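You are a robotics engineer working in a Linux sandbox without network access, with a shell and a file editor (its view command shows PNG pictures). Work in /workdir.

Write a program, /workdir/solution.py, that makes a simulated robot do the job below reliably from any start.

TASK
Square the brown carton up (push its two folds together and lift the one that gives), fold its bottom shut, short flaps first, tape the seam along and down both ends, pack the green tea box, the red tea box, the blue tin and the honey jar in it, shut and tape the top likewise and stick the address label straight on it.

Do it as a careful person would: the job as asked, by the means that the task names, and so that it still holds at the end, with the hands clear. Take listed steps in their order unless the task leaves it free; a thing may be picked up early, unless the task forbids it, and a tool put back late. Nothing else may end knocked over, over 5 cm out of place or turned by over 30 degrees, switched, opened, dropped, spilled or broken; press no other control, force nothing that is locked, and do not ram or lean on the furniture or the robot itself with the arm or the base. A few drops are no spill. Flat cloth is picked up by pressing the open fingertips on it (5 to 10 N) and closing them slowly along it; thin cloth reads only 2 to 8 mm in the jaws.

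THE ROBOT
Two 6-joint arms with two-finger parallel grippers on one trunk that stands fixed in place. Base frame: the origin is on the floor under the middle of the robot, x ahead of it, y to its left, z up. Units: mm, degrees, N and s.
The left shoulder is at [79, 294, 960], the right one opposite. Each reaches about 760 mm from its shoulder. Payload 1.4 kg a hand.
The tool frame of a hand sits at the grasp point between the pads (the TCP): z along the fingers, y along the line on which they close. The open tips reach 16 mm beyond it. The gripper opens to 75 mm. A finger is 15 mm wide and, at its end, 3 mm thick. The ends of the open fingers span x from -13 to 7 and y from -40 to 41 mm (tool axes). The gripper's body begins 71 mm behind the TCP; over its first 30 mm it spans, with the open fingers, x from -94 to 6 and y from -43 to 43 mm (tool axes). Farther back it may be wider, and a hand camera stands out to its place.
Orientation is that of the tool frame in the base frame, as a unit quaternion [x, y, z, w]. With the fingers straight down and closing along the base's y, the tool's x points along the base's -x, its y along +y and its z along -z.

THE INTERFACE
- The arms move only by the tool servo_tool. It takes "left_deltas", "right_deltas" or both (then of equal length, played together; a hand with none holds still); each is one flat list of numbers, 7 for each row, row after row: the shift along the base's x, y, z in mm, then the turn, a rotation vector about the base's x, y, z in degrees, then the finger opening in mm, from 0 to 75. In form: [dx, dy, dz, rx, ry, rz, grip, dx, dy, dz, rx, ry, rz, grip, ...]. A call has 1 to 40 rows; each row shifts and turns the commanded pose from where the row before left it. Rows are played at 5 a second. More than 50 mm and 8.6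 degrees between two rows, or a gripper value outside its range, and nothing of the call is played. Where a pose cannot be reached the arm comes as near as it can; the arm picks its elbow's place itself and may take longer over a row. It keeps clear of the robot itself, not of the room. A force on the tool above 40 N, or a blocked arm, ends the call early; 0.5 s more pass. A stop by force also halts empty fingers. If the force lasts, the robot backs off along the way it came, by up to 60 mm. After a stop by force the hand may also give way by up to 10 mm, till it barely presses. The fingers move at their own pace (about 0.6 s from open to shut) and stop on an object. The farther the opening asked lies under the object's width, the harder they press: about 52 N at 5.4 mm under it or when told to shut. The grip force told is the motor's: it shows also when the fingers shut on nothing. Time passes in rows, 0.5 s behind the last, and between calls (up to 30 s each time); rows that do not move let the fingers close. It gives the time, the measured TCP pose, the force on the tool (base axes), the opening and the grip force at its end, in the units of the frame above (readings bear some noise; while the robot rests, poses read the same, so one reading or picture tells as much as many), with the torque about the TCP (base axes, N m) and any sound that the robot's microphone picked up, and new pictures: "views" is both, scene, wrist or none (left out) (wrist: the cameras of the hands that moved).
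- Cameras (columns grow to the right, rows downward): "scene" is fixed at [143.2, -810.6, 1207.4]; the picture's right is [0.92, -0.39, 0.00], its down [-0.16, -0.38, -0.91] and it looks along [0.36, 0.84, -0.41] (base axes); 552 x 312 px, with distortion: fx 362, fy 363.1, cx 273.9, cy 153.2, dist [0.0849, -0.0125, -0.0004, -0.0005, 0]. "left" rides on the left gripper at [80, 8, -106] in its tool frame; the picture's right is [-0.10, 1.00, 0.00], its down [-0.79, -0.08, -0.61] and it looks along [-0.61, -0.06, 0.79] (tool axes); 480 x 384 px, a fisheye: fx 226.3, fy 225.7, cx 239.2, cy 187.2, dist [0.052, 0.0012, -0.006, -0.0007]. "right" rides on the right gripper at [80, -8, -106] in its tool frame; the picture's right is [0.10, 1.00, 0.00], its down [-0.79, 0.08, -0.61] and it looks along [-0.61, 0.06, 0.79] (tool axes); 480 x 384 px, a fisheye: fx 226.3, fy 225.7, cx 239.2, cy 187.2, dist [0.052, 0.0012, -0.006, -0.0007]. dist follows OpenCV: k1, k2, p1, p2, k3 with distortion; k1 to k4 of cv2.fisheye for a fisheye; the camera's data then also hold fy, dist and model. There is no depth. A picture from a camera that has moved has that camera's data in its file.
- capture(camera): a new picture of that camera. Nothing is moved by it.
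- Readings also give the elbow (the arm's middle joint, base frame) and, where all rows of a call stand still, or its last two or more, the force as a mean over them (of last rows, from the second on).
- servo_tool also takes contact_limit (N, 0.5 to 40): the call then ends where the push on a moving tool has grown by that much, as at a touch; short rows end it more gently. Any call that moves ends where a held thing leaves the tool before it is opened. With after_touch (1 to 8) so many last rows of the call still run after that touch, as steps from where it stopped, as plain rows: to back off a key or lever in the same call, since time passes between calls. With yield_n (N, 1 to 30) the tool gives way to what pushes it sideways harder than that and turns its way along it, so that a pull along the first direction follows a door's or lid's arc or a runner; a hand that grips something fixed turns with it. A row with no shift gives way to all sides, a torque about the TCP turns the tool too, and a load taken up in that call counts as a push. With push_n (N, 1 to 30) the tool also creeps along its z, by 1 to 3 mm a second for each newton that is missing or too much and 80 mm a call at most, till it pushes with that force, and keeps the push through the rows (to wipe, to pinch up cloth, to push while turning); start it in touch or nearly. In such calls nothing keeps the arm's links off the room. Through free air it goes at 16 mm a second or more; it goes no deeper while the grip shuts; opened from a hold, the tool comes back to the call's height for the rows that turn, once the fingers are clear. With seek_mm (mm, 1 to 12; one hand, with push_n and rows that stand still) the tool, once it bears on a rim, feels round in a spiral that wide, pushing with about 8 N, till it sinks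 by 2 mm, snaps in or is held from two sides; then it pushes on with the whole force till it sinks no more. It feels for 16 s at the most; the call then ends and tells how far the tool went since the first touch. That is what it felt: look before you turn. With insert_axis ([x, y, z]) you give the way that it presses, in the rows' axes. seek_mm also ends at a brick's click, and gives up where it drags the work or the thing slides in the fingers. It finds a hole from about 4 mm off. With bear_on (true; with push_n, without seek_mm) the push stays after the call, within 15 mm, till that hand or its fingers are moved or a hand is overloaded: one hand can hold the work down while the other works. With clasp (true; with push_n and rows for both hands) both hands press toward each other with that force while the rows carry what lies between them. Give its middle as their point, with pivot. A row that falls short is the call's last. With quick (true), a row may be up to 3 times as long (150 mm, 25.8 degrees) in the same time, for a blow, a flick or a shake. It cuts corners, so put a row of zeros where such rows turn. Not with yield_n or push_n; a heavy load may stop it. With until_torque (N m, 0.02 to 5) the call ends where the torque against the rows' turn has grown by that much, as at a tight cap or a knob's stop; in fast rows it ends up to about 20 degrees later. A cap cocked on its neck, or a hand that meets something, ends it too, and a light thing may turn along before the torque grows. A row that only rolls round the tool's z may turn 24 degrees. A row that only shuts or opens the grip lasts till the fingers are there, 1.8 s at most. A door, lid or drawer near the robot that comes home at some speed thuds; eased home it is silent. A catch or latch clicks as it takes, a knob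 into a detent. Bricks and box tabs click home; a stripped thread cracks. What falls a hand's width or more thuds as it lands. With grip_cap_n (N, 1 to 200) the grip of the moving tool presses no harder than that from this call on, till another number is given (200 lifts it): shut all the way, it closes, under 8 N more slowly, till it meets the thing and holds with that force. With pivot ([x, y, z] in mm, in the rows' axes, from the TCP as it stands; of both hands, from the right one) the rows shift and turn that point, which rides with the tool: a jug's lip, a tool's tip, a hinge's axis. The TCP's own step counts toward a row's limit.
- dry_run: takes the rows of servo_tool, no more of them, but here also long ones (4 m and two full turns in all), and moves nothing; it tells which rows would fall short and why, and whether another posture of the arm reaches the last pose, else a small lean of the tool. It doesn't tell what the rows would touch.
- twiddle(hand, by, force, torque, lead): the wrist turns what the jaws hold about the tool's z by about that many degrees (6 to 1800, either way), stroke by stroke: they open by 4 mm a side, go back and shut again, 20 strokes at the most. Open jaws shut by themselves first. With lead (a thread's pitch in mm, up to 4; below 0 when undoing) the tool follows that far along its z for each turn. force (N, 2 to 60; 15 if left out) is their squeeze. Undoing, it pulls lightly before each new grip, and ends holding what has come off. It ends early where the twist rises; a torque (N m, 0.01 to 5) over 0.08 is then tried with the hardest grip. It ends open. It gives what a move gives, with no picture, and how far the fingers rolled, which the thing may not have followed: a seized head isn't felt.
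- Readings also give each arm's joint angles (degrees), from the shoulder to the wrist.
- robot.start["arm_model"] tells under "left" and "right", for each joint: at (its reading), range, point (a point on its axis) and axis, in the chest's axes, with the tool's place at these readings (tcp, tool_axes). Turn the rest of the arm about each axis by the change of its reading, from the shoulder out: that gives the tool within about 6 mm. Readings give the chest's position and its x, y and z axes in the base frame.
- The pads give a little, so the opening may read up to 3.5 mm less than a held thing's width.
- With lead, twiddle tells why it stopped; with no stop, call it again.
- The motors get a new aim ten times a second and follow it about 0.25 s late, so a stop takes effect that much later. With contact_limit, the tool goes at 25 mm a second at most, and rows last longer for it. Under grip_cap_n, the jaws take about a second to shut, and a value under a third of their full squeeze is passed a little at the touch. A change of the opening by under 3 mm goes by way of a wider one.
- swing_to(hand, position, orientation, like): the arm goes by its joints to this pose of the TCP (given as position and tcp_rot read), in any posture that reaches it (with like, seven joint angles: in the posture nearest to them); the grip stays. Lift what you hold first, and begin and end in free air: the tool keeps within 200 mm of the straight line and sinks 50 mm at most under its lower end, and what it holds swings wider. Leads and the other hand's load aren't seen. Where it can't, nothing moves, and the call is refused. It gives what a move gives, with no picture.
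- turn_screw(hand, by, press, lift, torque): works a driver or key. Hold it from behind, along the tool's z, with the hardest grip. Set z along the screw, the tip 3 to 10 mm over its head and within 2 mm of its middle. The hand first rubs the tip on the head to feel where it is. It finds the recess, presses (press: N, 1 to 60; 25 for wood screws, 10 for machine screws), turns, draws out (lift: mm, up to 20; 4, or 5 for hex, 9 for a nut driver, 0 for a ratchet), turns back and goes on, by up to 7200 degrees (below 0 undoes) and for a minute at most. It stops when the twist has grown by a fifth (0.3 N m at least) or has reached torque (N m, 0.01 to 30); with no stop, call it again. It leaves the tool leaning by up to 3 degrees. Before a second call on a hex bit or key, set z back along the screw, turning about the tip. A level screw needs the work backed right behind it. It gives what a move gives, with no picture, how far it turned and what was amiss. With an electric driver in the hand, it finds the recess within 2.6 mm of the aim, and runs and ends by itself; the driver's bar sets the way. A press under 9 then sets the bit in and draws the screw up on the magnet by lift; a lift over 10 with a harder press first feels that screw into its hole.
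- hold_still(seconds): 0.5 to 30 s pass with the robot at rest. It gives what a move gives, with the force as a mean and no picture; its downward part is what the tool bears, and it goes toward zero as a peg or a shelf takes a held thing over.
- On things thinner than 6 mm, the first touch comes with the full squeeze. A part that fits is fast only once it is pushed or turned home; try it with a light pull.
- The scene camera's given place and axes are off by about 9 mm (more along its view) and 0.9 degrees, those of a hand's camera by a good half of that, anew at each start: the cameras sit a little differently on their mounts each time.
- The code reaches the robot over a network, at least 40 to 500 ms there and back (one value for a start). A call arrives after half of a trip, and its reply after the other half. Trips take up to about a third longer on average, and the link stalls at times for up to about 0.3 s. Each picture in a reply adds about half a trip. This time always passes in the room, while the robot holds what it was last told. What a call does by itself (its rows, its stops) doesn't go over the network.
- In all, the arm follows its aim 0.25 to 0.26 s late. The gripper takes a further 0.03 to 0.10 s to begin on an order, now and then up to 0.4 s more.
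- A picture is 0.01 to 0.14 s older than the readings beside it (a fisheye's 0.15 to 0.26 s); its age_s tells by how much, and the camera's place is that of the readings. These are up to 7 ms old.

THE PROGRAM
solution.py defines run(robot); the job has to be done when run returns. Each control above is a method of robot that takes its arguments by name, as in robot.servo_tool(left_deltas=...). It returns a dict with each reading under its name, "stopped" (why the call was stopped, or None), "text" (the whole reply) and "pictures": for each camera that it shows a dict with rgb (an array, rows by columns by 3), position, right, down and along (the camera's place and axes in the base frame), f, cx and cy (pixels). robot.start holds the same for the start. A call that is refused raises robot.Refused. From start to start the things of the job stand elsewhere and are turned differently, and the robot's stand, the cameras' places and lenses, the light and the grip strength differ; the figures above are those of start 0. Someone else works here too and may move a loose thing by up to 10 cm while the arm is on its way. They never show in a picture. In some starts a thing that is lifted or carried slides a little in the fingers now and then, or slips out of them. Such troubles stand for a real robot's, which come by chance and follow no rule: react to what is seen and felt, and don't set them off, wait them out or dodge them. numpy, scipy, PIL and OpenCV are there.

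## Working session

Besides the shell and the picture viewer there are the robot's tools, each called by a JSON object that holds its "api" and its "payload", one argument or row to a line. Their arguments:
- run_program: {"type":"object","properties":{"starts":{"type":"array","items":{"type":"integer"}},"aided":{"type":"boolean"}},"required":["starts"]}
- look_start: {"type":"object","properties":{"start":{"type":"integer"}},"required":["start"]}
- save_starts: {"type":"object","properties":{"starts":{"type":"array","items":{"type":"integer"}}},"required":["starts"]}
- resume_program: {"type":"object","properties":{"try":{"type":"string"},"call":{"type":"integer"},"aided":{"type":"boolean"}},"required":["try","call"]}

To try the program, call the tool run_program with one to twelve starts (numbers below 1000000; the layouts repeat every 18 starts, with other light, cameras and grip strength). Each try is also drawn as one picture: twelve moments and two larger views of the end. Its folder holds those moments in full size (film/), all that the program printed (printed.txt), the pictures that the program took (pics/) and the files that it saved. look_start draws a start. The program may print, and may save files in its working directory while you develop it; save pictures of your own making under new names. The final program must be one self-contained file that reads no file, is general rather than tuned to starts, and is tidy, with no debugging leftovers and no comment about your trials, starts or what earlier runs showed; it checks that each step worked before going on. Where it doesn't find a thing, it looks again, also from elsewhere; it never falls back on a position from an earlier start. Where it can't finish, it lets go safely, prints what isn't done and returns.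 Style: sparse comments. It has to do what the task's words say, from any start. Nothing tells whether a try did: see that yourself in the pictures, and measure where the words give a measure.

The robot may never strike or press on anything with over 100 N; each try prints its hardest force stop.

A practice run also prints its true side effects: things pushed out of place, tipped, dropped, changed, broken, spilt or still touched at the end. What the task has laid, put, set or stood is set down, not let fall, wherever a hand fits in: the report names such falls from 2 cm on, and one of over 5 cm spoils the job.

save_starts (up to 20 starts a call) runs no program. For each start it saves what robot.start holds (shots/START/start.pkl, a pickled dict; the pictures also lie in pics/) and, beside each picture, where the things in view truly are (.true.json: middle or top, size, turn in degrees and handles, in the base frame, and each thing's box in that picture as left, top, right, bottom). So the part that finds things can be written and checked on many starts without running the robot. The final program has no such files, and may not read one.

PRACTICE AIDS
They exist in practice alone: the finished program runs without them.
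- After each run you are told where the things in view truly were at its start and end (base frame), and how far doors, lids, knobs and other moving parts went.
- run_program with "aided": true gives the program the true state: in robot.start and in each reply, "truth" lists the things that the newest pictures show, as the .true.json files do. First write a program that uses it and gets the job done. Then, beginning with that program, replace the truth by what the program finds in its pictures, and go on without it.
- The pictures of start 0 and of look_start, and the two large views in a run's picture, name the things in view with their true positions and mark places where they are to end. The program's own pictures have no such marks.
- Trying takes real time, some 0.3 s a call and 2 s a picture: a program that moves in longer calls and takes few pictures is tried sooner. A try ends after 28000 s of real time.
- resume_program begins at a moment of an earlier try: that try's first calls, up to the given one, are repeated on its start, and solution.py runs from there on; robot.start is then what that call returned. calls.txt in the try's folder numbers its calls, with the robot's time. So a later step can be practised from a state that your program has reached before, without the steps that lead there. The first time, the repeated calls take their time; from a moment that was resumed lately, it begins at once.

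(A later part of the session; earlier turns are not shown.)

{"api": "run_program", "payload": {
  "starts": [200,201,202,203,204,205,206,207,208,209,210,211]
}}

```text
start 200: the program ran to its end; ended at 1616 s after 697 calls; force stops 0; side effects: none; picture: runs/074_start200/film.png
truly, at the start (base frame, mm): brown carton middle [339.0, -205.0, 742.0], turned -90.0 degrees; green tea box middle [265.0, 30.0, 760.0], turned 63.0 degrees; brown carton inside top [294.0, -205.0, 818.0], turned -90.0 degrees; red tea box middle [258.0, 168.0, 760.0], turned -179.0 degrees; blue tin middle [379.0, 20.0, 760.0], turned -56.0 degrees; honey jar middle [513.0, -66.0, 760.0], turned -116.0 degrees; address label middle [484.0, 60.0, 815.0], turned -90.0 degrees; brown carton left wall middle [339.0, -170.0, 748.0], turned to 2.0 degrees (shut 90.0, open 0.0); brown carton front bottom flap middle [250.0, -205.0, 742.0], turned to 0.0 degrees (shut 90.0, open 0.0); label feeder middle [510.0, 60.0, 777.0], turned -90.0 degrees; brown carton left bottom flap middle [254.0, -170.0, 748.0], turned to 0.0 degrees (shut 90.0, open 0.0); brown carton back wall middle [339.0, -355.0, 751.0], turned to 178.0 degrees (shut 90.0, open 0.0); brown carton back bottom flap middle [250.0, -355.0, 751.0], turned to 0.0 degrees (shut 90.0, open 0.0); brown carton front top flap middle [428.0, -205.0, 742.0], turned to 0.0 degrees (shut 90.0, open 0.0); brown carton left top flap middle [424.0, -170.0, 748.0], turned to 0.0 degrees (shut 90.0, open 0.0); brown carton right wall middle [339.0, -390.0, 744.0], turned to 2.0 degrees (shut 90.0, open 0.0)
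truly, at the end (base frame, mm): brown carton middle [465.0, -136.0, 792.0], turned -57.0 degrees; address label middle [384.0, -193.0, 845.0], turned -146.0 degrees; brown carton right top flap middle [441.0, -240.0, 839.0], turned to 89.9 degrees (shut 90.0, open 0.0); brown carton back top flap middle [368.0, -199.0, 843.0], turned to 90.1 degrees (shut 90.0, open 0.0); brown carton right wall middle [462.0, -272.0, 792.0], turned to 90.0 degrees (shut 90.0, open 0.0); brown carton back wall middle [336.0, -220.0, 792.0], turned to 90.0 degrees (shut 90.0, open 0.0); red tape gun middle [369.0, -618.0, 769.0], turned 11.0 degrees; brown carton front top flap middle [433.0, -157.0, 843.0], turned to 90.2 degrees (shut 90.0, open 0.0); brown carton left top flap middle [360.0, -117.0, 837.0], turned to 93.2 degrees (shut 90.0, open 0.0); brown carton back bottom flap middle [368.0, -199.0, 742.0], turned to 90.0 degrees (shut 90.0, open 0.0); carton leaflet middle [663.0, -300.0, 873.0], turned -90.0 degrees; brown carton left wall middle [339.0, -85.0, 792.0], turned to 90.0 degrees (shut 90.0, open 0.0)
truly, parts that move: brown carton left wall turns from 90 (shut) to 0 (open) degrees: 2 at the start, 2 to 130.6 on the way, 90 at the end; brown carton front bottom flap turns from 90 (shut) to 0 (open) degrees: 0 at the start, -1.5 to 90.3 on the way, 90 at the end; brown carton left bottom flap turns from 90 (shut) to 0 (open) degrees: 0 at the start, 0 to 155 on the way, 89.7 at the end; brown carton back wall turns from 90 (shut) to 0 (open) degrees: 178 at the start, 49.4 to 178 on the way, 90 at the end; brown carton back bottom flap turns from 90 (shut) to 0 (open) degrees: 0 at the start, -8.8 to 90.3 on the way, 90 at the end; brown carton front top flap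 turns from 90 (shut) to 0 (open) degrees: 0 at the start, -8.7 to 90.3 on the way, 90.2 at the end; brown carton left top flap turns from 90 (shut) to 0 (open) degrees: 0 at the start, 0 to 154.5 on the way, 93.2 at the end; brown carton right wall turns from 90 (shut) to 0 (open) degrees: 2 at the start, 2 to 130.6 on the way, 90 at the end
The carton is packed, taped and labelled.

start 201: the program ran to its end; ended at 1669 s after 689 calls; force stops 0; side effects: none; picture: runs/074_start201/film.png
truly, at the start (base frame, mm): brown carton middle [424.0, -136.0, 742.0], turned -66.0 degrees; green tea box middle [374.0, 121.0, 760.0], turned -60.0 degrees; brown carton inside top [383.0, -154.0, 818.0], turned -66.0 degrees; red tea box middle [573.0, 281.0, 760.0], turned -131.0 degrees; blue tin middle [476.0, 160.0, 760.0], turned 101.0 degrees; honey jar middle [478.0, 323.0, 760.0], turned 65.0 degrees; address label middle [615.0, 108.0, 815.0], turned -81.0 degrees; brown carton left bottom flap middle [332.0, -139.0, 748.0], turned to 0.0 degrees (shut 90.0, open 0.0); brown carton front bottom flap middle [343.0, -173.0, 742.0], turned to 0.0 degrees (shut 90.0, open 0.0); brown carton left wall middle [409.0, -104.0, 748.0], turned to 2.0 degrees (shut 90.0, open 0.0); brown carton left top flap middle [487.0, -69.0, 748.0], turned to 0.0 degrees (shut 90.0, open 0.0); label feeder middle [640.0, 112.0, 777.0], turned -81.0 degrees; brown carton back bottom flap middle [405.0, -309.0, 751.0], turned to 0.0 degrees (shut 90.0, open 0.0); brown carton front top flap middle [505.0, -99.0, 742.0], turned to 0.0 degrees (shut 90.0, open 0.0); brown carton back wall middle [486.0, -272.0, 751.0], turned to 178.0 degrees (shut 90.0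, open 0.0); brown carton right bottom flap middle [423.0, -340.0, 744.0], turned to -0.0 degrees (shut 90.0, open 0.0)
truly, at the end (base frame, mm): brown carton middle [464.0, -137.0, 792.0], turned -53.0 degrees; address label middle [384.0, -203.0, 845.0], turned -143.0 degrees; brown carton right top flap middle [447.0, -242.0, 839.0], turned to 89.9 degrees (shut 90.0, open 0.0); brown carton back top flap middle [372.0, -207.0, 843.0], turned to 90.2 degrees (shut 90.0, open 0.0); brown carton back wall middle [341.0, -230.0, 792.0], turned to 90.0 degrees (shut 90.0, open 0.0); brown carton right wall middle [470.0, -273.0, 792.0], turned to 90.0 degrees (shut 90.0, open 0.0); red tape gun middle [519.0, -459.0, 769.0], turned 31.0 degrees; brown carton front top flap middle [434.0, -160.0, 843.0], turned to 90.2 degrees (shut 90.0, open 0.0); brown carton left top flap middle [359.0, -125.0, 837.0], turned to 93.8 degrees (shut 90.0, open 0.0); brown carton back bottom flap middle [372.0, -207.0, 742.0], turned to 90.0 degrees (shut 90.0, open 0.0); brown carton left wall middle [336.0, -94.0, 792.0], turned to 90.0 degrees (shut 90.0, open 0.0)
truly, parts that move: brown carton left bottom flap turns from 90 (shut) to 0 (open) degrees: 0 at the start, 0 to 153.6 on the way, 89.7 at the end; brown carton front bottom flap turns from 90 (shut) to 0 (open) degrees: 0 at the start, -1.6 to 90.3 on the way, 90 at the end; brown carton left wall turns from 90 (shut) to 0 (open) degrees: 2 at the start, 2 to 131.4 on the way, 90 at the end; brown carton left top flap turns from 90 (shut) to 0 (open) degrees: 0 at the start, 0 to 155.3 on the way, 93.8 at the end; brown carton back bottom flap turns from 90 (shut) to 0 (open) degrees: 0 at the start, -9.3 to 90.3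 on the way, 90 at the end; brown carton front top flap turns from 90 (shut) to 0 (open) degrees: 0 at the start, -10.1 to 90.3 on the way, 90.2 at the end; brown carton back wall turns from 90 (shut) to 0 (open) degrees: 178 at the start, 48.6 to 178 on the way, 90 at the end; brown carton right bottom flap turns from 90 (shut) to 0 (open) degrees: -0 at the start, -0 to 101.5 on the way, 89.7 at the end
The carton is packed, taped and labelled.

start 202: the program ran to its end; ended at 1845 s after 769 calls; force stops 0; side effects: none; picture: runs/074_start202/film.png
truly, at the start (base frame, mm): brown carton middle [288.0, -142.0, 742.0], turned -72.0 degrees; green tea box middle [371.0, 51.0, 760.0], turned 12.0 degrees; brown carton inside top [246.0, -156.0, 818.0], turned -72.0 degrees; red tea box middle [265.0, 202.0, 760.0], turned -172.0 degrees; blue tin middle [397.0, 150.0, 760.0], turned 157.0 degrees; honey jar middle [342.0, 324.0, 760.0], turned -33.0 degrees; address label middle [536.0, 156.0, 815.0], turned -96.0 degrees; brown carton left wall middle [277.0, -109.0, 748.0], turned to 2.0 degrees (shut 90.0, open 0.0); brown carton left top flap middle [358.0, -82.0, 748.0], turned to 0.0 degrees (shut 90.0, open 0.0); brown carton front top flap middle [373.0, -115.0, 742.0], turned to 0.0 degrees (shut 90.0, open 0.0); brown carton left bottom flap middle [197.0, -136.0, 748.0], turned to 0.0 degrees (shut 90.0, open 0.0); brown carton front bottom flap middle [204.0, -170.0, 742.0], turned to 0.0 degrees (shut 90.0, open 0.0); brown carton back wall middle [336.0, -285.0, 751.0], turned to 178.0 degrees (shut 90.0, open 0.0); brown carton back top flap middle [420.0, -257.0, 751.0], turned to 0.0 degrees (shut 90.0, open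 0.0); brown carton back bottom flap middle [251.0, -313.0, 751.0], turned to 0.0 degrees (shut 90.0, open 0.0); label feeder middle [561.0, 153.0, 777.0], turned -96.0 degrees
truly, at the end (base frame, mm): brown carton middle [432.0, -130.0, 792.0], turned -57.0 degrees; address label middle [351.0, -184.0, 845.0], turned -146.0 degrees; red tape gun middle [357.0, -523.0, 769.0], turned 12.0 degrees; brown carton right top flap middle [408.0, -233.0, 839.0], turned to 89.9 degrees (shut 90.0, open 0.0); brown carton back top flap middle [335.0, -193.0, 843.0], turned to 90.2 degrees (shut 90.0, open 0.0); brown carton right wall middle [429.0, -265.0, 792.0], turned to 90.1 degrees (shut 90.0, open 0.0); brown carton back wall middle [303.0, -213.0, 792.0], turned to 89.9 degrees (shut 90.0, open 0.0); brown carton front top flap middle [400.0, -151.0, 843.0], turned to 90.2 degrees (shut 90.0, open 0.0); brown carton left top flap middle [327.0, -110.0, 836.0], turned to 94.1 degrees (shut 90.0, open 0.0); brown carton front bottom flap middle [400.0, -151.0, 742.0], turned to 90.0 degrees (shut 90.0, open 0.0); brown carton left wall middle [306.0, -78.0, 792.0], turned to 90.1 degrees (shut 90.0, open 0.0)
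truly, parts that move: brown carton left wall turns from 90 (shut) to 0 (open) degrees: 2 at the start, 2 to 131.9 on the way, 90.1 at the end; brown carton left top flap turns from 90 (shut) to 0 (open) degrees: 0 at the start, 0 to 155.8 on the way, 94.1 at the end; brown carton front top flap turns from 90 (shut) to 0 (open) degrees: 0 at the start, -10.4 to 90.3 on the way, 90.2 at the end; brown carton left bottom flap turns from 90 (shut) to 0 (open) degrees: 0 at the start, 0 to 150.9 on the way, 89.7 at the end; brown carton front bottom flap turns from 90 (shut) to 0 (open) degrees: 0 at the start, -1.2 to 90.3 on the way, 90 at the end; brown carton back wall turns from 90 (shut) to 0 (open) degrees: 178 at the start, 48.1 to 178 on the way, 89.9 at the end; brown carton back top flap turns from 90 (shut) to 0 (open) degrees: 0 at the start, -2.6 to 90.3 on the way, 90.2 at the end; brown carton back bottom flap turns from 90 (shut) to 0 (open) degrees: 0 at the start, -9.6 to 90.3 on the way, 90 at the end
The carton is packed, taped and labelled.

start 203: the program ran to its end; ended at 1814 s after 748 calls; force stops 0; side effects: none; picture: runs/074_start203/film.png
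truly, at the start (base frame, mm): brown carton middle [439.0, -55.0, 742.0], turned -90.0 degrees; green tea box middle [348.0, 119.0, 760.0], turned 2.0 degrees; brown carton inside top [394.0, -55.0, 818.0], turned -90.0 degrees; red tea box middle [351.0, 217.0, 760.0], turned -63.0 degrees; blue tin middle [503.0, 328.0, 760.0], turned 79.0 degrees; honey jar middle [433.0, 265.0, 760.0], turned -179.0 degrees; address label middle [584.0, 210.0, 815.0], turned -90.0 degrees; brown carton front bottom flap middle [350.0, -55.0, 742.0], turned to 0.0 degrees (shut 90.0, open 0.0); brown carton left bottom flap middle [354.0, -20.0, 748.0], turned to 0.0 degrees (shut 90.0, open 0.0); brown carton back bottom flap middle [350.0, -205.0, 751.0], turned to 0.0 degrees (shut 90.0, open 0.0); brown carton left wall middle [439.0, -20.0, 748.0], turned to 2.0 degrees (shut 90.0, open 0.0); brown carton back wall middle [439.0, -205.0, 751.0], turned to 178.0 degrees (shut 90.0, open 0.0); brown carton right bottom flap middle [354.0, -240.0, 744.0], turned to -0.0 degrees (shut 90.0, open 0.0); brown carton right wall middle [439.0, -240.0, 744.0], turned to 2.0 degrees (shut 90.0, open 0.0); brown carton left top flap middle [524.0, -20.0, 748.0], turned to 0.0 degrees (shut 90.0, open 0.0); brown carton front top flap middle [528.0, -55.0, 742.0], turned to 0.0 degrees (shut 90.0, open 0.0)
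truly, at the end (base frame, mm): brown carton middle [481.0, -129.0, 792.0], turned -56.0 degrees; address label middle [399.0, -187.0, 845.0], turned -145.0 degrees; brown carton right top flap middle [458.0, -233.0, 839.0], turned to 89.9 degrees (shut 90.0, open 0.0); red tape gun middle [465.0, -456.0, 769.0], turned 26.0 degrees; brown carton back top flap middle [385.0, -194.0, 843.0], turned to 90.1 degrees (shut 90.0, open 0.0); brown carton back wall middle [354.0, -215.0, 792.0], turned to 90.3 degrees (shut 90.0, open 0.0); brown carton right wall middle [480.0, -265.0, 792.0], turned to 89.7 degrees (shut 90.0, open 0.0); brown carton front top flap middle [449.0, -150.0, 843.0], turned to 90.2 degrees (shut 90.0, open 0.0); brown carton left top flap middle [376.0, -111.0, 838.0], turned to 92.4 degrees (shut 90.0, open 0.0); label feeder middle [610.0, 210.0, 777.0], turned -90.0 degrees; brown carton left wall middle [355.0, -79.0, 792.0], turned to 89.7 degrees (shut 90.0, open 0.0)
truly, parts that move: brown carton front bottom flap turns from 90 (shut) to 0 (open) degrees: 0 at the start, -21.5 to 90.3 on the way, 90 at the end; brown carton left bottom flap turns from 90 (shut) to 0 (open) degrees: 0 at the start, 0 to 153.3 on the way, 89.7 at the end; brown carton back bottom flap turns from 90 (shut) to 0 (open) degrees: 0 at the start, -19.9 to 90.3 on the way, 90 at the end; brown carton left wall turns from 90 (shut) to 0 (open) degrees: 2 at the start, 2 to 131.2 on the way, 89.7 at the end; brown carton back wall turns from 90 (shut) to 0 (open) degrees: 178 at the start, 48.8 to 178 on the way, 90.3 at the end; brown carton right bottom flap turns from 90 (shut) to 0 (open) degrees: -0 at the start, -0.8 to 100.6 on the way, 89.7 at the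 end; brown carton right wall turns from 90 (shut) to 0 (open) degrees: 2 at the start, 2 to 131.2 on the way, 89.7 at the end; brown carton left top flap turns from 90 (shut) to 0 (open) degrees: 0 at the start, 0 to 153.3 on the way, 92.4 at the end
The carton is packed, taped and labelled.

start 204: the program ran to its end; ended at 1577 s after 659 calls; force stops 0; side effects: none; picture: runs/074_start204/film.png
truly, at the start (base frame, mm): brown carton middle [343.0, -116.0, 742.0], turned -94.0 degrees; green tea box middle [424.0, 91.0, 760.0], turned 62.0 degrees; brown carton inside top [299.0, -112.0, 818.0], turned -94.0 degrees; red tea box middle [299.0, 158.0, 760.0], turned 25.0 degrees; blue tin middle [366.0, 287.0, 760.0], turned 7.0 degrees; honey jar middle [281.0, 68.0, 760.0], turned -1.0 degrees; address label middle [549.0, 157.0, 815.0], turned -120.0 degrees; brown carton left wall middle [346.0, -80.0, 748.0], turned to 2.0 degrees (shut 90.0, open 0.0); brown carton left bottom flap middle [261.0, -74.0, 748.0], turned to 0.0 degrees (shut 90.0, open 0.0); brown carton front bottom flap middle [254.0, -109.0, 742.0], turned to 0.0 degrees (shut 90.0, open 0.0); brown carton left top flap middle [430.0, -87.0, 748.0], turned to 0.0 degrees (shut 90.0, open 0.0); brown carton front top flap middle [432.0, -122.0, 742.0], turned to 0.0 degrees (shut 90.0, open 0.0); brown carton back wall middle [332.0, -265.0, 751.0], turned to 178.0 degrees (shut 90.0, open 0.0); brown carton back bottom flap middle [243.0, -258.0, 751.0], turned to 0.0 degrees (shut 90.0, open 0.0); label feeder middle [572.0, 143.0, 777.0], turned -120.0 degrees; brown carton back top flap middle [420.0, -272.0, 751.0], turned to 0.0 degrees (shut 90.0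, open 0.0)
truly, at the end (base frame, mm): brown carton middle [477.0, -125.0, 792.0], turned -55.0 degrees; address label middle [396.0, -186.0, 845.0], turned -144.0 degrees; red tape gun middle [407.0, -459.0, 769.0], turned 20.0 degrees; brown carton right top flap middle [457.0, -230.0, 839.0], turned to 89.9 degrees (shut 90.0, open 0.0); brown carton back top flap middle [384.0, -193.0, 843.0], turned to 90.2 degrees (shut 90.0, open 0.0); brown carton back wall middle [352.0, -215.0, 792.0], turned to 90.4 degrees (shut 90.0, open 0.0); brown carton right wall middle [479.0, -261.0, 792.0], turned to 89.6 degrees (shut 90.0, open 0.0); brown carton front top flap middle [446.0, -147.0, 843.0], turned to 90.2 degrees (shut 90.0, open 0.0); brown carton left top flap middle [372.0, -110.0, 838.0], turned to 92.3 degrees (shut 90.0, open 0.0); brown carton left wall middle [350.0, -79.0, 792.0], turned to 89.6 degrees (shut 90.0, open 0.0); label feeder middle [572.0, 144.0, 777.0], turned -120.0 degrees
truly, parts that move: brown carton left wall turns from 90 (shut) to 0 (open) degrees: 2 at the start, 2 to 130.5 on the way, 89.6 at the end; brown carton left bottom flap turns from 90 (shut) to 0 (open) degrees: 0 at the start, 0 to 151.4 on the way, 89.7 at the end; brown carton front bottom flap turns from 90 (shut) to 0 (open) degrees: 0 at the start, -1.9 to 90.3 on the way, 90 at the end; brown carton left top flap turns from 90 (shut) to 0 (open) degrees: 0 at the start, 0 to 153.1 on the way, 92.3 at the end; brown carton front top flap turns from 90 (shut) to 0 (open) degrees: 0 at the start, -10.6 to 90.3 on the way, 90.2 at the end; brown carton back wall turns from 90 (shut) to 0 (open) degrees: 178 at the start, 49.5 to 178 on the way, 90.4 at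 the end; brown carton back bottom flap turns from 90 (shut) to 0 (open) degrees: 0 at the start, -9.7 to 90.3 on the way, 90 at the end; brown carton back top flap turns from 90 (shut) to 0 (open) degrees: 0 at the start, -0.8 to 90.3 on the way, 90.2 at the end
The carton is packed, taped and labelled.

start 205: the program ran to its end; ended at 1611 s after 690 calls; force stops 0; side effects: none; picture: runs/074_start205/film.png
truly, at the start (base frame, mm): brown carton middle [464.0, -165.0, 742.0], turned -96.0 degrees; green tea box middle [321.0, 76.0, 760.0], turned 65.0 degrees; brown carton inside top [420.0, -160.0, 818.0], turned -96.0 degrees; red tea box middle [412.0, 26.0, 760.0], turned 100.0 degrees; blue tin middle [512.0, 135.0, 760.0], turned 65.0 degrees; honey jar middle [525.0, 8.0, 760.0], turned 44.0 degrees; address label middle [659.0, 46.0, 815.0], turned -76.0 degrees; brown carton left bottom flap middle [384.0, -121.0, 748.0], turned to 0.0 degrees (shut 90.0, open 0.0); brown carton front bottom flap middle [376.0, -155.0, 742.0], turned to 0.0 degrees (shut 90.0, open 0.0); brown carton left wall middle [468.0, -130.0, 748.0], turned to 2.0 degrees (shut 90.0, open 0.0); brown carton back bottom flap middle [359.0, -304.0, 751.0], turned to 0.0 degrees (shut 90.0, open 0.0); brown carton right bottom flap middle [359.0, -340.0, 744.0], turned to -0.0 degrees (shut 90.0, open 0.0); brown carton back wall middle [447.0, -314.0, 751.0], turned to 178.0 degrees (shut 90.0, open 0.0); brown carton left top flap middle [553.0, -140.0, 748.0], turned to 0.0 degrees (shut 90.0, open 0.0); brown carton front top flap middle [552.0, -175.0, 742.0], turned to 0.0 degrees (shut 90.0, open 0.0); brown carton right wall middle [443.0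, -349.0, 744.0], turned to 2.0 degrees (shut 90.0, open 0.0)
truly, at the end (base frame, mm): brown carton middle [473.0, -128.0, 792.0], turned -56.0 degrees; address label middle [394.0, -184.0, 845.0], turned -146.0 degrees; brown carton right top flap middle [450.0, -232.0, 839.0], turned to 89.9 degrees (shut 90.0, open 0.0); brown carton back top flap middle [377.0, -192.0, 843.0], turned to 90.1 degrees (shut 90.0, open 0.0); brown carton right wall middle [471.0, -263.0, 792.0], turned to 90.0 degrees (shut 90.0, open 0.0); brown carton back wall middle [345.0, -214.0, 792.0], turned to 90.0 degrees (shut 90.0, open 0.0); brown carton front top flap middle [441.0, -149.0, 843.0], turned to 90.2 degrees (shut 90.0, open 0.0); brown carton left top flap middle [368.0, -110.0, 838.0], turned to 92.4 degrees (shut 90.0, open 0.0); red tape gun middle [550.0, -584.0, 769.0], turned 22.0 degrees; brown carton left wall middle [346.0, -78.0, 792.0], turned to 90.0 degrees (shut 90.0, open 0.0)
truly, parts that move: brown carton left bottom flap turns from 90 (shut) to 0 (open) degrees: 0 at the start, 0 to 155.6 on the way, 89.7 at the end; brown carton front bottom flap turns from 90 (shut) to 0 (open) degrees: 0 at the start, -1.7 to 90.3 on the way, 90 at the end; brown carton left wall turns from 90 (shut) to 0 (open) degrees: 2 at the start, 2 to 130.4 on the way, 90 at the end; brown carton back bottom flap turns from 90 (shut) to 0 (open) degrees: 0 at the start, -7.9 to 90.3 on the way, 90 at the end; brown carton right bottom flap turns from 90 (shut) to 0 (open) degrees: -0 at the start, -0 to 98.7 on the way, 89.7 at the end; brown carton back wall turns from 90 (shut) to 0 (open) degrees: 178 at the start, 49.6 to 178 on the way, 90 at the end; brown carton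 left top flap turns from 90 (shut) to 0 (open) degrees: 0 at the start, 0 to 153.2 on the way, 92.4 at the end; brown carton front top flap turns from 90 (shut) to 0 (open) degrees: 0 at the start, -8.7 to 90.3 on the way, 90.2 at the end
The carton is packed, taped and labelled.

start 206: the program ran to its end; ended at 1863 s after 797 calls; force stops 0; side effects: none; picture: runs/074_start206/film.png
truly, at the start (base frame, mm): brown carton middle [441.0, -113.0, 742.0], turned -85.0 degrees; green tea box middle [540.0, 236.0, 760.0], turned -21.0 degrees; brown carton inside top [396.0, -117.0, 818.0], turned -85.0 degrees; red tea box middle [454.0, 88.0, 760.0], turned -79.0 degrees; blue tin middle [591.0, 52.0, 760.0], turned 122.0 degrees; honey jar middle [435.0, 220.0, 760.0], turned -70.0 degrees; address label middle [727.0, 74.0, 815.0], turned -114.0 degrees; brown carton left bottom flap middle [353.0, -86.0, 748.0], turned to 0.0 degrees (shut 90.0, open 0.0); brown carton front bottom flap middle [352.0, -121.0, 742.0], turned to 0.0 degrees (shut 90.0, open 0.0); brown carton back bottom flap middle [366.0, -271.0, 751.0], turned to 0.0 degrees (shut 90.0, open 0.0); brown carton left wall middle [437.0, -78.0, 748.0], turned to 2.0 degrees (shut 90.0, open 0.0); brown carton right bottom flap middle [373.0, -305.0, 744.0], turned to -0.0 degrees (shut 90.0, open 0.0); brown carton back wall middle [454.0, -263.0, 751.0], turned to 178.0 degrees (shut 90.0, open 0.0); brown carton right wall middle [457.0, -298.0, 744.0], turned to 2.0 degrees (shut 90.0, open 0.0); brown carton left top flap middle [522.0, -71.0, 748.0], turned to 0.0 degrees (shut 90.0, open 0.0); brown carton front top flap middle [529.0, -105.0, 742.0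], turned to 0.0 degrees (shut 90.0, open 0.0)
truly, at the end (base frame, mm): brown carton middle [506.0, -120.0, 792.0], turned -51.0 degrees; address label middle [427.0, -187.0, 845.0], turned -141.0 degrees; brown carton back top flap middle [416.0, -193.0, 843.0], turned to 90.1 degrees (shut 90.0, open 0.0); brown carton right top flap middle [493.0, -226.0, 839.0], turned to 89.9 degrees (shut 90.0, open 0.0); brown carton back wall middle [387.0, -217.0, 792.0], turned to 90.1 degrees (shut 90.0, open 0.0); brown carton right wall middle [517.0, -256.0, 792.0], turned to 89.9 degrees (shut 90.0, open 0.0); brown carton front top flap middle [476.0, -145.0, 843.0], turned to 90.2 degrees (shut 90.0, open 0.0); brown carton left top flap middle [400.0, -112.0, 837.0], turned to 92.9 degrees (shut 90.0, open 0.0); red tape gun middle [569.0, -568.0, 769.0], turned 29.0 degrees; brown carton back bottom flap middle [416.0, -193.0, 742.0], turned to 90.0 degrees (shut 90.0, open 0.0); brown carton left wall middle [376.0, -82.0, 792.0], turned to 89.9 degrees (shut 90.0, open 0.0)
truly, parts that move: brown carton left bottom flap turns from 90 (shut) to 0 (open) degrees: 0 at the start, 0 to 155.3 on the way, 89.7 at the end; brown carton front bottom flap turns from 90 (shut) to 0 (open) degrees: 0 at the start, -2 to 90.3 on the way, 90 at the end; brown carton back bottom flap turns from 90 (shut) to 0 (open) degrees: 0 at the start, -8.2 to 90.3 on the way, 90 at the end; brown carton left wall turns from 90 (shut) to 0 (open) degrees: 2 at the start, 2 to 129.4 on the way, 89.9 at the end; brown carton right bottom flap turns from 90 (shut) to 0 (open) degrees: -0 at the start, -0 to 103.4 on the way, 89.7 at the end; brown carton back wall turns from 90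 (shut) to 0 (open) degrees: 178 at the start, 50.6 to 178 on the way, 90.1 at the end; brown carton right wall turns from 90 (shut) to 0 (open) degrees: 2 at the start, 2 to 129.4 on the way, 89.9 at the end; brown carton left top flap turns from 90 (shut) to 0 (open) degrees: 0 at the start, 0 to 154.1 on the way, 92.9 at the end
The carton is packed, taped and labelled.

start 207: the program ran to its end; ended at 1730 s after 706 calls; force stops 0; side effects: none; picture: runs/074_start207/film.png
truly, at the start (base frame, mm): brown carton middle [372.0, -291.0, 742.0], turned -84.0 degrees; green tea box middle [369.0, 155.0, 760.0], turned 95.0 degrees; brown carton inside top [328.0, -296.0, 818.0], turned -84.0 degrees; red tea box middle [249.0, 121.0, 760.0], turned 86.0 degrees; blue tin middle [282.0, 29.0, 760.0], turned 179.0 degrees; honey jar middle [264.0, -61.0, 760.0], turned -51.0 degrees; address label middle [409.0, -50.0, 815.0], turned -112.0 degrees; brown carton left wall middle [368.0, -256.0, 748.0], turned to 2.0 degrees (shut 90.0, open 0.0); brown carton left bottom flap middle [284.0, -266.0, 748.0], turned to 0.0 degrees (shut 90.0, open 0.0); brown carton front bottom flap middle [284.0, -301.0, 742.0], turned to 0.0 degrees (shut 90.0, open 0.0); brown carton left top flap middle [453.0, -247.0, 748.0], turned to 0.0 degrees (shut 90.0, open 0.0); brown carton front top flap middle [460.0, -281.0, 742.0], turned to 0.0 degrees (shut 90.0, open 0.0); brown carton back wall middle [389.0, -440.0, 751.0], turned to 178.0 degrees (shut 90.0, open 0.0); brown carton back bottom flap middle [301.0, -450.0, 751.0], turned to 0.0 degrees (shut 90.0, open 0.0); label feeder middle [433.0, -60.0, 777.0], turned -112.0 degrees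; brown carton back top flap middle [477.0, -430.0, 751.0], turned to 0.0 degrees (shut 90.0, open 0.0)
truly, at the end (base frame, mm): brown carton middle [443.0, -236.0, 792.0], turned -62.0 degrees; address label middle [360.0, -284.0, 845.0], turned -151.0 degrees; brown carton right top flap middle [409.0, -337.0, 839.0], turned to 89.9 degrees (shut 90.0, open 0.0); brown carton back top flap middle [341.0, -290.0, 843.0], turned to 90.1 degrees (shut 90.0, open 0.0); brown carton right wall middle [427.0, -371.0, 792.0], turned to 89.9 degrees (shut 90.0, open 0.0); brown carton front top flap middle [409.0, -254.0, 843.0], turned to 90.2 degrees (shut 90.0, open 0.0); brown carton back wall middle [307.0, -308.0, 792.0], turned to 90.1 degrees (shut 90.0, open 0.0); brown carton left top flap middle [341.0, -207.0, 837.0], turned to 93.3 degrees (shut 90.0, open 0.0); brown carton back bottom flap middle [341.0, -290.0, 742.0], turned to 90.0 degrees (shut 90.0, open 0.0); red tape gun middle [348.0, -631.0, 769.0], turned 2.0 degrees; brown carton left wall middle [323.0, -173.0, 792.0], turned to 89.9 degrees (shut 90.0, open 0.0); carton leaflet middle [635.0, -369.0, 873.0], turned -91.0 degrees
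truly, parts that move: brown carton left wall turns from 90 (shut) to 0 (open) degrees: 2 at the start, 2 to 129.1 on the way, 89.9 at the end; brown carton left bottom flap turns from 90 (shut) to 0 (open) degrees: 0 at the start, 0 to 155.7 on the way, 89.7 at the end; brown carton front bottom flap turns from 90 (shut) to 0 (open) degrees: 0 at the start, -2.4 to 90.3 on the way, 90 at the end; brown carton left top flap turns from 90 (shut) to 0 (open) degrees: 0 at the start, 0 to 155.4 on the way, 93.3 at the end; brown carton front top flap turns from 90 (shut) to 0 (open) degrees: 0 at the start, -3 to 90.3 on the way, 90.2 at the end; brown carton back wall turns from 90 (shut) to 0 (open) degrees: 178 at the start, 50.9 to 178 on the way, 90.1 at the end; brown carton back bottom flap turns from 90 (shut) to 0 (open) degrees: 0 at the start, -8.5 to 90.3 on the way, 90 at the end; brown carton back top flap turns from 90 (shut) to 0 (open) degrees: 0 at the start, -3.2 to 90.3 on the way, 90.1 at the end
The carton is packed, taped and labelled.

start 208: the program ran to its end; ended at 1905 s after 721 calls; force stops 0; side effects: none; picture: runs/074_start208/film.png
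truly, at the start (base frame, mm): brown carton middle [362.0, -166.0, 742.0], turned -84.0 degrees; green tea box middle [391.0, 185.0, 760.0], turned -161.0 degrees; brown carton inside top [318.0, -170.0, 818.0], turned -84.0 degrees; red tea box middle [238.0, 136.0, 760.0], turned 26.0 degrees; blue tin middle [400.0, 80.0, 760.0], turned 10.0 degrees; honey jar middle [506.0, 158.0, 760.0], turned -4.0 degrees; address label middle [484.0, 60.0, 815.0], turned -90.0 degrees; brown carton left wall middle [359.0, -131.0, 748.0], turned to 2.0 degrees (shut 90.0, open 0.0); brown carton left bottom flap middle [274.0, -140.0, 748.0], turned to 0.0 degrees (shut 90.0, open 0.0); brown carton left top flap middle [443.0, -122.0, 748.0], turned to 0.0 degrees (shut 90.0, open 0.0); brown carton front bottom flap middle [274.0, -175.0, 742.0], turned to 0.0 degrees (shut 90.0, open 0.0); brown carton front top flap middle [451.0, -156.0, 742.0], turned to 0.0 degrees (shut 90.0, open 0.0); brown carton back wall middle [378.0, -315.0, 751.0], turned to 178.0 degrees (shut 90.0, open 0.0); brown carton back bottom flap middle [290.0, -324.0, 751.0], turned to 0.0 degrees (shut 90.0, open 0.0); brown carton back top flap middle [467.0, -305.0, 751.0], turned to 0.0 degrees (shut 90.0, open 0.0); brown carton right wall middle [382.0, -350.0, 744.0], turned to 2.0 degrees (shut 90.0, open 0.0)
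truly, at the end (base frame, mm): brown carton middle [471.0, -134.0, 792.0], turned -58.0 degrees; address label middle [392.0, -189.0, 845.0], turned -148.0 degrees; brown carton right top flap middle [445.0, -237.0, 839.0], turned to 89.9 degrees (shut 90.0, open 0.0); brown carton back top flap middle [373.0, -195.0, 843.0], turned to 90.2 degrees (shut 90.0, open 0.0); brown carton right wall middle [465.0, -270.0, 792.0], turned to 89.7 degrees (shut 90.0, open 0.0); brown carton back wall middle [341.0, -215.0, 792.0], turned to 90.3 degrees (shut 90.0, open 0.0); red tape gun middle [369.0, -620.0, 769.0], turned 10.0 degrees; brown carton front top flap middle [439.0, -154.0, 843.0], turned to 90.2 degrees (shut 90.0, open 0.0); brown carton left top flap middle [367.0, -112.0, 837.0], turned to 93.0 degrees (shut 90.0, open 0.0); carton leaflet middle [663.0, -300.0, 873.0], turned -90.0 degrees; brown carton left wall middle [347.0, -80.0, 792.0], turned to 89.7 degrees (shut 90.0, open 0.0)
truly, parts that move: brown carton left wall turns from 90 (shut) to 0 (open) degrees: 2 at the start, 2 to 129.7 on the way, 89.7 at the end; brown carton left bottom flap turns from 90 (shut) to 0 (open) degrees: 0 at the start, 0 to 155 on the way, 89.7 at the end; brown carton left top flap turns from 90 (shut) to 0 (open) degrees: 0 at the start, 0 to 154 on the way, 93 at the end; brown carton front bottom flap turns from 90 (shut) to 0 (open) degrees: 0 at the start, -1.8 to 90.3 on the way, 90 at the end; brown carton front top flap turns from 90 (shut) to 0 (open) degrees: 0 at the start, -9 to 90.3 on the way, 90.2 at the end; brown carton back wall turns from 90 (shut) to 0 (open) degrees: 178 at the start, 50.3 to 178 on the way, 90.3 at the end; brown carton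 back bottom flap turns from 90 (shut) to 0 (open) degrees: 0 at the start, -9.4 to 90.3 on the way, 90 at the end; brown carton back top flap turns from 90 (shut) to 0 (open) degrees: 0 at the start, -2.1 to 90.3 on the way, 90.2 at the end
The carton is packed, taped and labelled.

start 209: the program ran to its end; ended at 1919 s after 756 calls; force stops 0; side effects: none; picture: runs/074_start209/film.png
truly, at the start (base frame, mm): brown carton middle [523.0, -248.0, 742.0], turned -86.0 degrees; green tea box middle [635.0, 121.0, 760.0], turned -61.0 degrees; brown carton inside top [479.0, -252.0, 818.0], turned -86.0 degrees; red tea box middle [513.0, 134.0, 760.0], turned 55.0 degrees; blue tin middle [452.0, -45.0, 760.0], turned -126.0 degrees; honey jar middle [406.0, 113.0, 760.0], turned -31.0 degrees; address label middle [583.0, -39.0, 815.0], turned -76.0 degrees; brown carton left bottom flap middle [436.0, -220.0, 748.0], turned to 0.0 degrees (shut 90.0, open 0.0); brown carton front bottom flap middle [435.0, -255.0, 742.0], turned to 0.0 degrees (shut 90.0, open 0.0); brown carton left wall middle [520.0, -213.0, 748.0], turned to 2.0 degrees (shut 90.0, open 0.0); brown carton back bottom flap middle [446.0, -405.0, 751.0], turned to 0.0 degrees (shut 90.0, open 0.0); brown carton right bottom flap middle [453.0, -439.0, 744.0], turned to -0.0 degrees (shut 90.0, open 0.0); brown carton left top flap middle [605.0, -207.0, 748.0], turned to 0.0 degrees (shut 90.0, open 0.0); brown carton back wall middle [535.0, -398.0, 751.0], turned to 178.0 degrees (shut 90.0, open 0.0); brown carton front top flap middle [612.0, -242.0, 742.0], turned to 0.0 degrees (shut 90.0, open 0.0); brown carton right wall middle [537.0, -433.0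, 744.0], turned to 2.0 degrees (shut 90.0, open 0.0)
truly, at the end (base frame, mm): brown carton middle [503.0, -129.0, 792.0], turned -52.0 degrees; address label middle [427.0, -187.0, 845.0], turned -142.0 degrees; brown carton back top flap middle [413.0, -200.0, 843.0], turned to 89.9 degrees (shut 90.0, open 0.0); brown carton right top flap middle [489.0, -234.0, 839.0], turned to 89.9 degrees (shut 90.0, open 0.0); brown carton back wall middle [383.0, -224.0, 792.0], turned to 90.1 degrees (shut 90.0, open 0.0); brown carton right wall middle [512.0, -264.0, 792.0], turned to 89.9 degrees (shut 90.0, open 0.0); brown carton front top flap middle [473.0, -152.0, 843.0], turned to 90.2 degrees (shut 90.0, open 0.0); brown carton left top flap middle [397.0, -118.0, 837.0], turned to 93.2 degrees (shut 90.0, open 0.0); brown carton back bottom flap middle [413.0, -200.0, 742.0], turned to 90.0 degrees (shut 90.0, open 0.0); brown carton left wall middle [374.0, -88.0, 792.0], turned to 89.9 degrees (shut 90.0, open 0.0)
truly, parts that move: brown carton left bottom flap turns from 90 (shut) to 0 (open) degrees: 0 at the start, 0 to 155 on the way, 89.7 at the end; brown carton front bottom flap turns from 90 (shut) to 0 (open) degrees: 0 at the start, -1.9 to 90.3 on the way, 90 at the end; brown carton left wall turns from 90 (shut) to 0 (open) degrees: 2 at the start, 2 to 128.8 on the way, 89.9 at the end; brown carton back bottom flap turns from 90 (shut) to 0 (open) degrees: 0 at the start, -8.5 to 90.3 on the way, 90 at the end; brown carton right bottom flap turns from 90 (shut) to 0 (open) degrees: -0 at the start, -0 to 100.2 on the way, 89.7 at the end; brown carton left top flap turns from 90 (shut) to 0 (open) degrees: 0 at the start, 0 to 154.3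 on the way, 93.2 at the end; brown carton back wall turns from 90 (shut) to 0 (open) degrees: 178 at the start, 51.2 to 178 on the way, 90.1 at the end; brown carton front top flap turns from 90 (shut) to 0 (open) degrees: 0 at the start, -8.3 to 90.3 on the way, 90.2 at the end
The carton is packed, taped and labelled.

start 210: the program ran to its end; ended at 1653 s after 665 calls; force stops 0; side effects: none; picture: runs/074_start210/film.png
truly, at the start (base frame, mm): brown carton middle [327.0, -201.0, 742.0], turned -86.0 degrees; green tea box middle [251.0, 0.0, 760.0], turned 98.0 degrees; brown carton inside top [282.0, -205.0, 818.0], turned -86.0 degrees; red tea box middle [289.0, 144.0, 760.0], turned 130.0 degrees; blue tin middle [339.0, -16.0, 760.0], turned -156.0 degrees; honey jar middle [421.0, 225.0, 760.0], turned 180.0 degrees; address label middle [541.0, 54.0, 815.0], turned -58.0 degrees; brown carton back wall middle [338.0, -351.0, 751.0], turned to 178.0 degrees (shut 90.0, open 0.0); brown carton left wall middle [324.0, -166.0, 748.0], turned to 2.0 degrees (shut 90.0, open 0.0); brown carton back top flap middle [427.0, -344.0, 751.0], turned to 0.0 degrees (shut 90.0, open 0.0); brown carton front top flap middle [415.0, -195.0, 742.0], turned to 0.0 degrees (shut 90.0, open 0.0); brown carton left top flap middle [409.0, -160.0, 748.0], turned to 0.0 degrees (shut 90.0, open 0.0); brown carton right wall middle [341.0, -386.0, 744.0], turned to 2.0 degrees (shut 90.0, open 0.0); brown carton back bottom flap middle [249.0, -358.0, 751.0], turned to 0.0 degrees (shut 90.0, open 0.0); brown carton front bottom flap middle [238.0, -208.0, 742.0], turned to 0.0 degrees (shut 90.0, open 0.0); brown carton right top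 flap middle [425.0, -379.0, 744.0], turned to -0.0 degrees (shut 90.0, open 0.0)
truly, at the end (base frame, mm): brown carton middle [473.0, -128.0, 792.0], turned -57.0 degrees; address label middle [397.0, -186.0, 845.0], turned -147.0 degrees; brown carton right top flap middle [448.0, -232.0, 839.0], turned to 89.9 degrees (shut 90.0, open 0.0); brown carton back top flap middle [376.0, -191.0, 843.0], turned to 90.1 degrees (shut 90.0, open 0.0); brown carton right wall middle [469.0, -264.0, 792.0], turned to 89.6 degrees (shut 90.0, open 0.0); brown carton back wall middle [344.0, -212.0, 792.0], turned to 90.4 degrees (shut 90.0, open 0.0); red tape gun middle [431.0, -586.0, 769.0], turned 13.0 degrees; brown carton front top flap middle [441.0, -148.0, 843.0], turned to 90.2 degrees (shut 90.0, open 0.0); brown carton left top flap middle [369.0, -107.0, 837.0], turned to 93.4 degrees (shut 90.0, open 0.0); brown carton back bottom flap middle [376.0, -191.0, 742.0], turned to 90.0 degrees (shut 90.0, open 0.0); brown carton left wall middle [348.0, -76.0, 792.0], turned to 89.6 degrees (shut 90.0, open 0.0)
truly, parts that move: brown carton back wall turns from 90 (shut) to 0 (open) degrees: 178 at the start, 50.3 to 178 on the way, 90.4 at the end; brown carton left wall turns from 90 (shut) to 0 (open) degrees: 2 at the start, 2 to 129.7 on the way, 89.6 at the end; brown carton back top flap turns from 90 (shut) to 0 (open) degrees: 0 at the start, -0.6 to 90.3 on the way, 90.1 at the end; brown carton front top flap turns from 90 (shut) to 0 (open) degrees: 0 at the start, -9.5 to 90.3 on the way, 90.2 at the end; brown carton left top flap turns from 90 (shut) to 0 (open) degrees: 0 at the start, 0 to 155 on the way, 93.4 at the end; brown carton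 right wall turns from 90 (shut) to 0 (open) degrees: 2 at the start, 2 to 129.7 on the way, 89.6 at the end; brown carton back bottom flap turns from 90 (shut) to 0 (open) degrees: 0 at the start, -9.4 to 90.3 on the way, 90 at the end; brown carton front bottom flap turns from 90 (shut) to 0 (open) degrees: 0 at the start, -1.7 to 90.3 on the way, 90 at the end
The carton is packed, taped and labelled.

start 211: the program ran to its end; ended at 1765 s after 729 calls; force stops 0; side effects: none; picture: runs/074_start211/film.png
truly, at the start (base frame, mm): green tea box middle [424.0, 234.0, 760.0], turned 103.0 degrees; brown carton inside top [476.0, -62.0, 818.0], turned -98.0 degrees; red tea box middle [540.0, 278.0, 760.0], turned 96.0 degrees; blue tin middle [459.0, 132.0, 760.0], turned -4.0 degrees; honey jar middle [668.0, 44.0, 760.0], turned -41.0 degrees; address label middle [678.0, 189.0, 815.0], turned -109.0 degrees; brown carton back bottom flap middle [411.0, -205.0, 751.0], turned to 0.0 degrees (shut 90.0, open 0.0); brown carton front bottom flap middle [432.0, -56.0, 742.0], turned to 0.0 degrees (shut 90.0, open 0.0); brown carton left bottom flap middle [441.0, -22.0, 748.0], turned to 0.0 degrees (shut 90.0, open 0.0); brown carton right bottom flap middle [411.0, -240.0, 744.0], turned to -0.0 degrees (shut 90.0, open 0.0); brown carton back wall middle [499.0, -217.0, 751.0], turned to 178.0 degrees (shut 90.0, open 0.0); brown carton left wall middle [525.0, -34.0, 748.0], turned to 2.0 degrees (shut 90.0, open 0.0); brown carton right wall middle [495.0, -252.0, 744.0], turned to 2.0 degrees (shut 90.0, open 0.0); brown carton back top flap middle [587.0, -229.0, 751.0], turned to 0.0 degrees (shut 90.0, open 0.0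); brown carton front top flap middle [608.0, -81.0, 742.0], turned to 0.0 degrees (shut 90.0, open 0.0); brown carton left top flap middle [609.0, -45.0, 748.0], turned to 0.0 degrees (shut 90.0, open 0.0)
truly, at the end (base frame, mm): brown carton middle [462.0, -132.0, 792.0], turned -57.0 degrees; address label middle [383.0, -191.0, 845.0], turned -147.0 degrees; brown carton right top flap middle [438.0, -236.0, 839.0], turned to 89.9 degrees (shut 90.0, open 0.0); brown carton back top flap middle [366.0, -195.0, 843.0], turned to 90.2 degrees (shut 90.0, open 0.0); brown carton right wall middle [459.0, -268.0, 792.0], turned to 89.6 degrees (shut 90.0, open 0.0); brown carton back wall middle [334.0, -216.0, 792.0], turned to 90.4 degrees (shut 90.0, open 0.0); brown carton front top flap middle [430.0, -152.0, 843.0], turned to 90.2 degrees (shut 90.0, open 0.0); red tape gun middle [546.0, -491.0, 769.0], turned 34.0 degrees; brown carton left top flap middle [358.0, -112.0, 838.0], turned to 92.1 degrees (shut 90.0, open 0.0); brown carton left wall middle [337.0, -80.0, 792.0], turned to 89.6 degrees (shut 90.0, open 0.0)
truly, parts that move: brown carton back bottom flap turns from 90 (shut) to 0 (open) degrees: 0 at the start, -8.8 to 90.3 on the way, 90 at the end; brown carton front bottom flap turns from 90 (shut) to 0 (open) degrees: 0 at the start, -2.1 to 90.3 on the way, 90 at the end; brown carton left bottom flap turns from 90 (shut) to 0 (open) degrees: 0 at the start, 0 to 153.2 on the way, 89.7 at the end; brown carton right bottom flap turns from 90 (shut) to 0 (open) degrees: -0 at the start, -0 to 98.8 on the way, 89.7 at the end; brown carton back wall turns from 90 (shut) to 0 (open) degrees: 178 at the start, 50.6 to 178 on the way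, 90.4 at the end; brown carton left wall turns from 90 (shut) to 0 (open) degrees: 2 at the start, 2 to 129.4 on the way, 89.6 at the end; brown carton right wall turns from 90 (shut) to 0 (open) degrees: 2 at the start, 2 to 129.4 on the way, 89.6 at the end; brown carton back top flap turns from 90 (shut) to 0 (open) degrees: 0 at the start, -1.4 to 90.3 on the way, 90.2 at the end
The carton is packed, taped and labelled.
```

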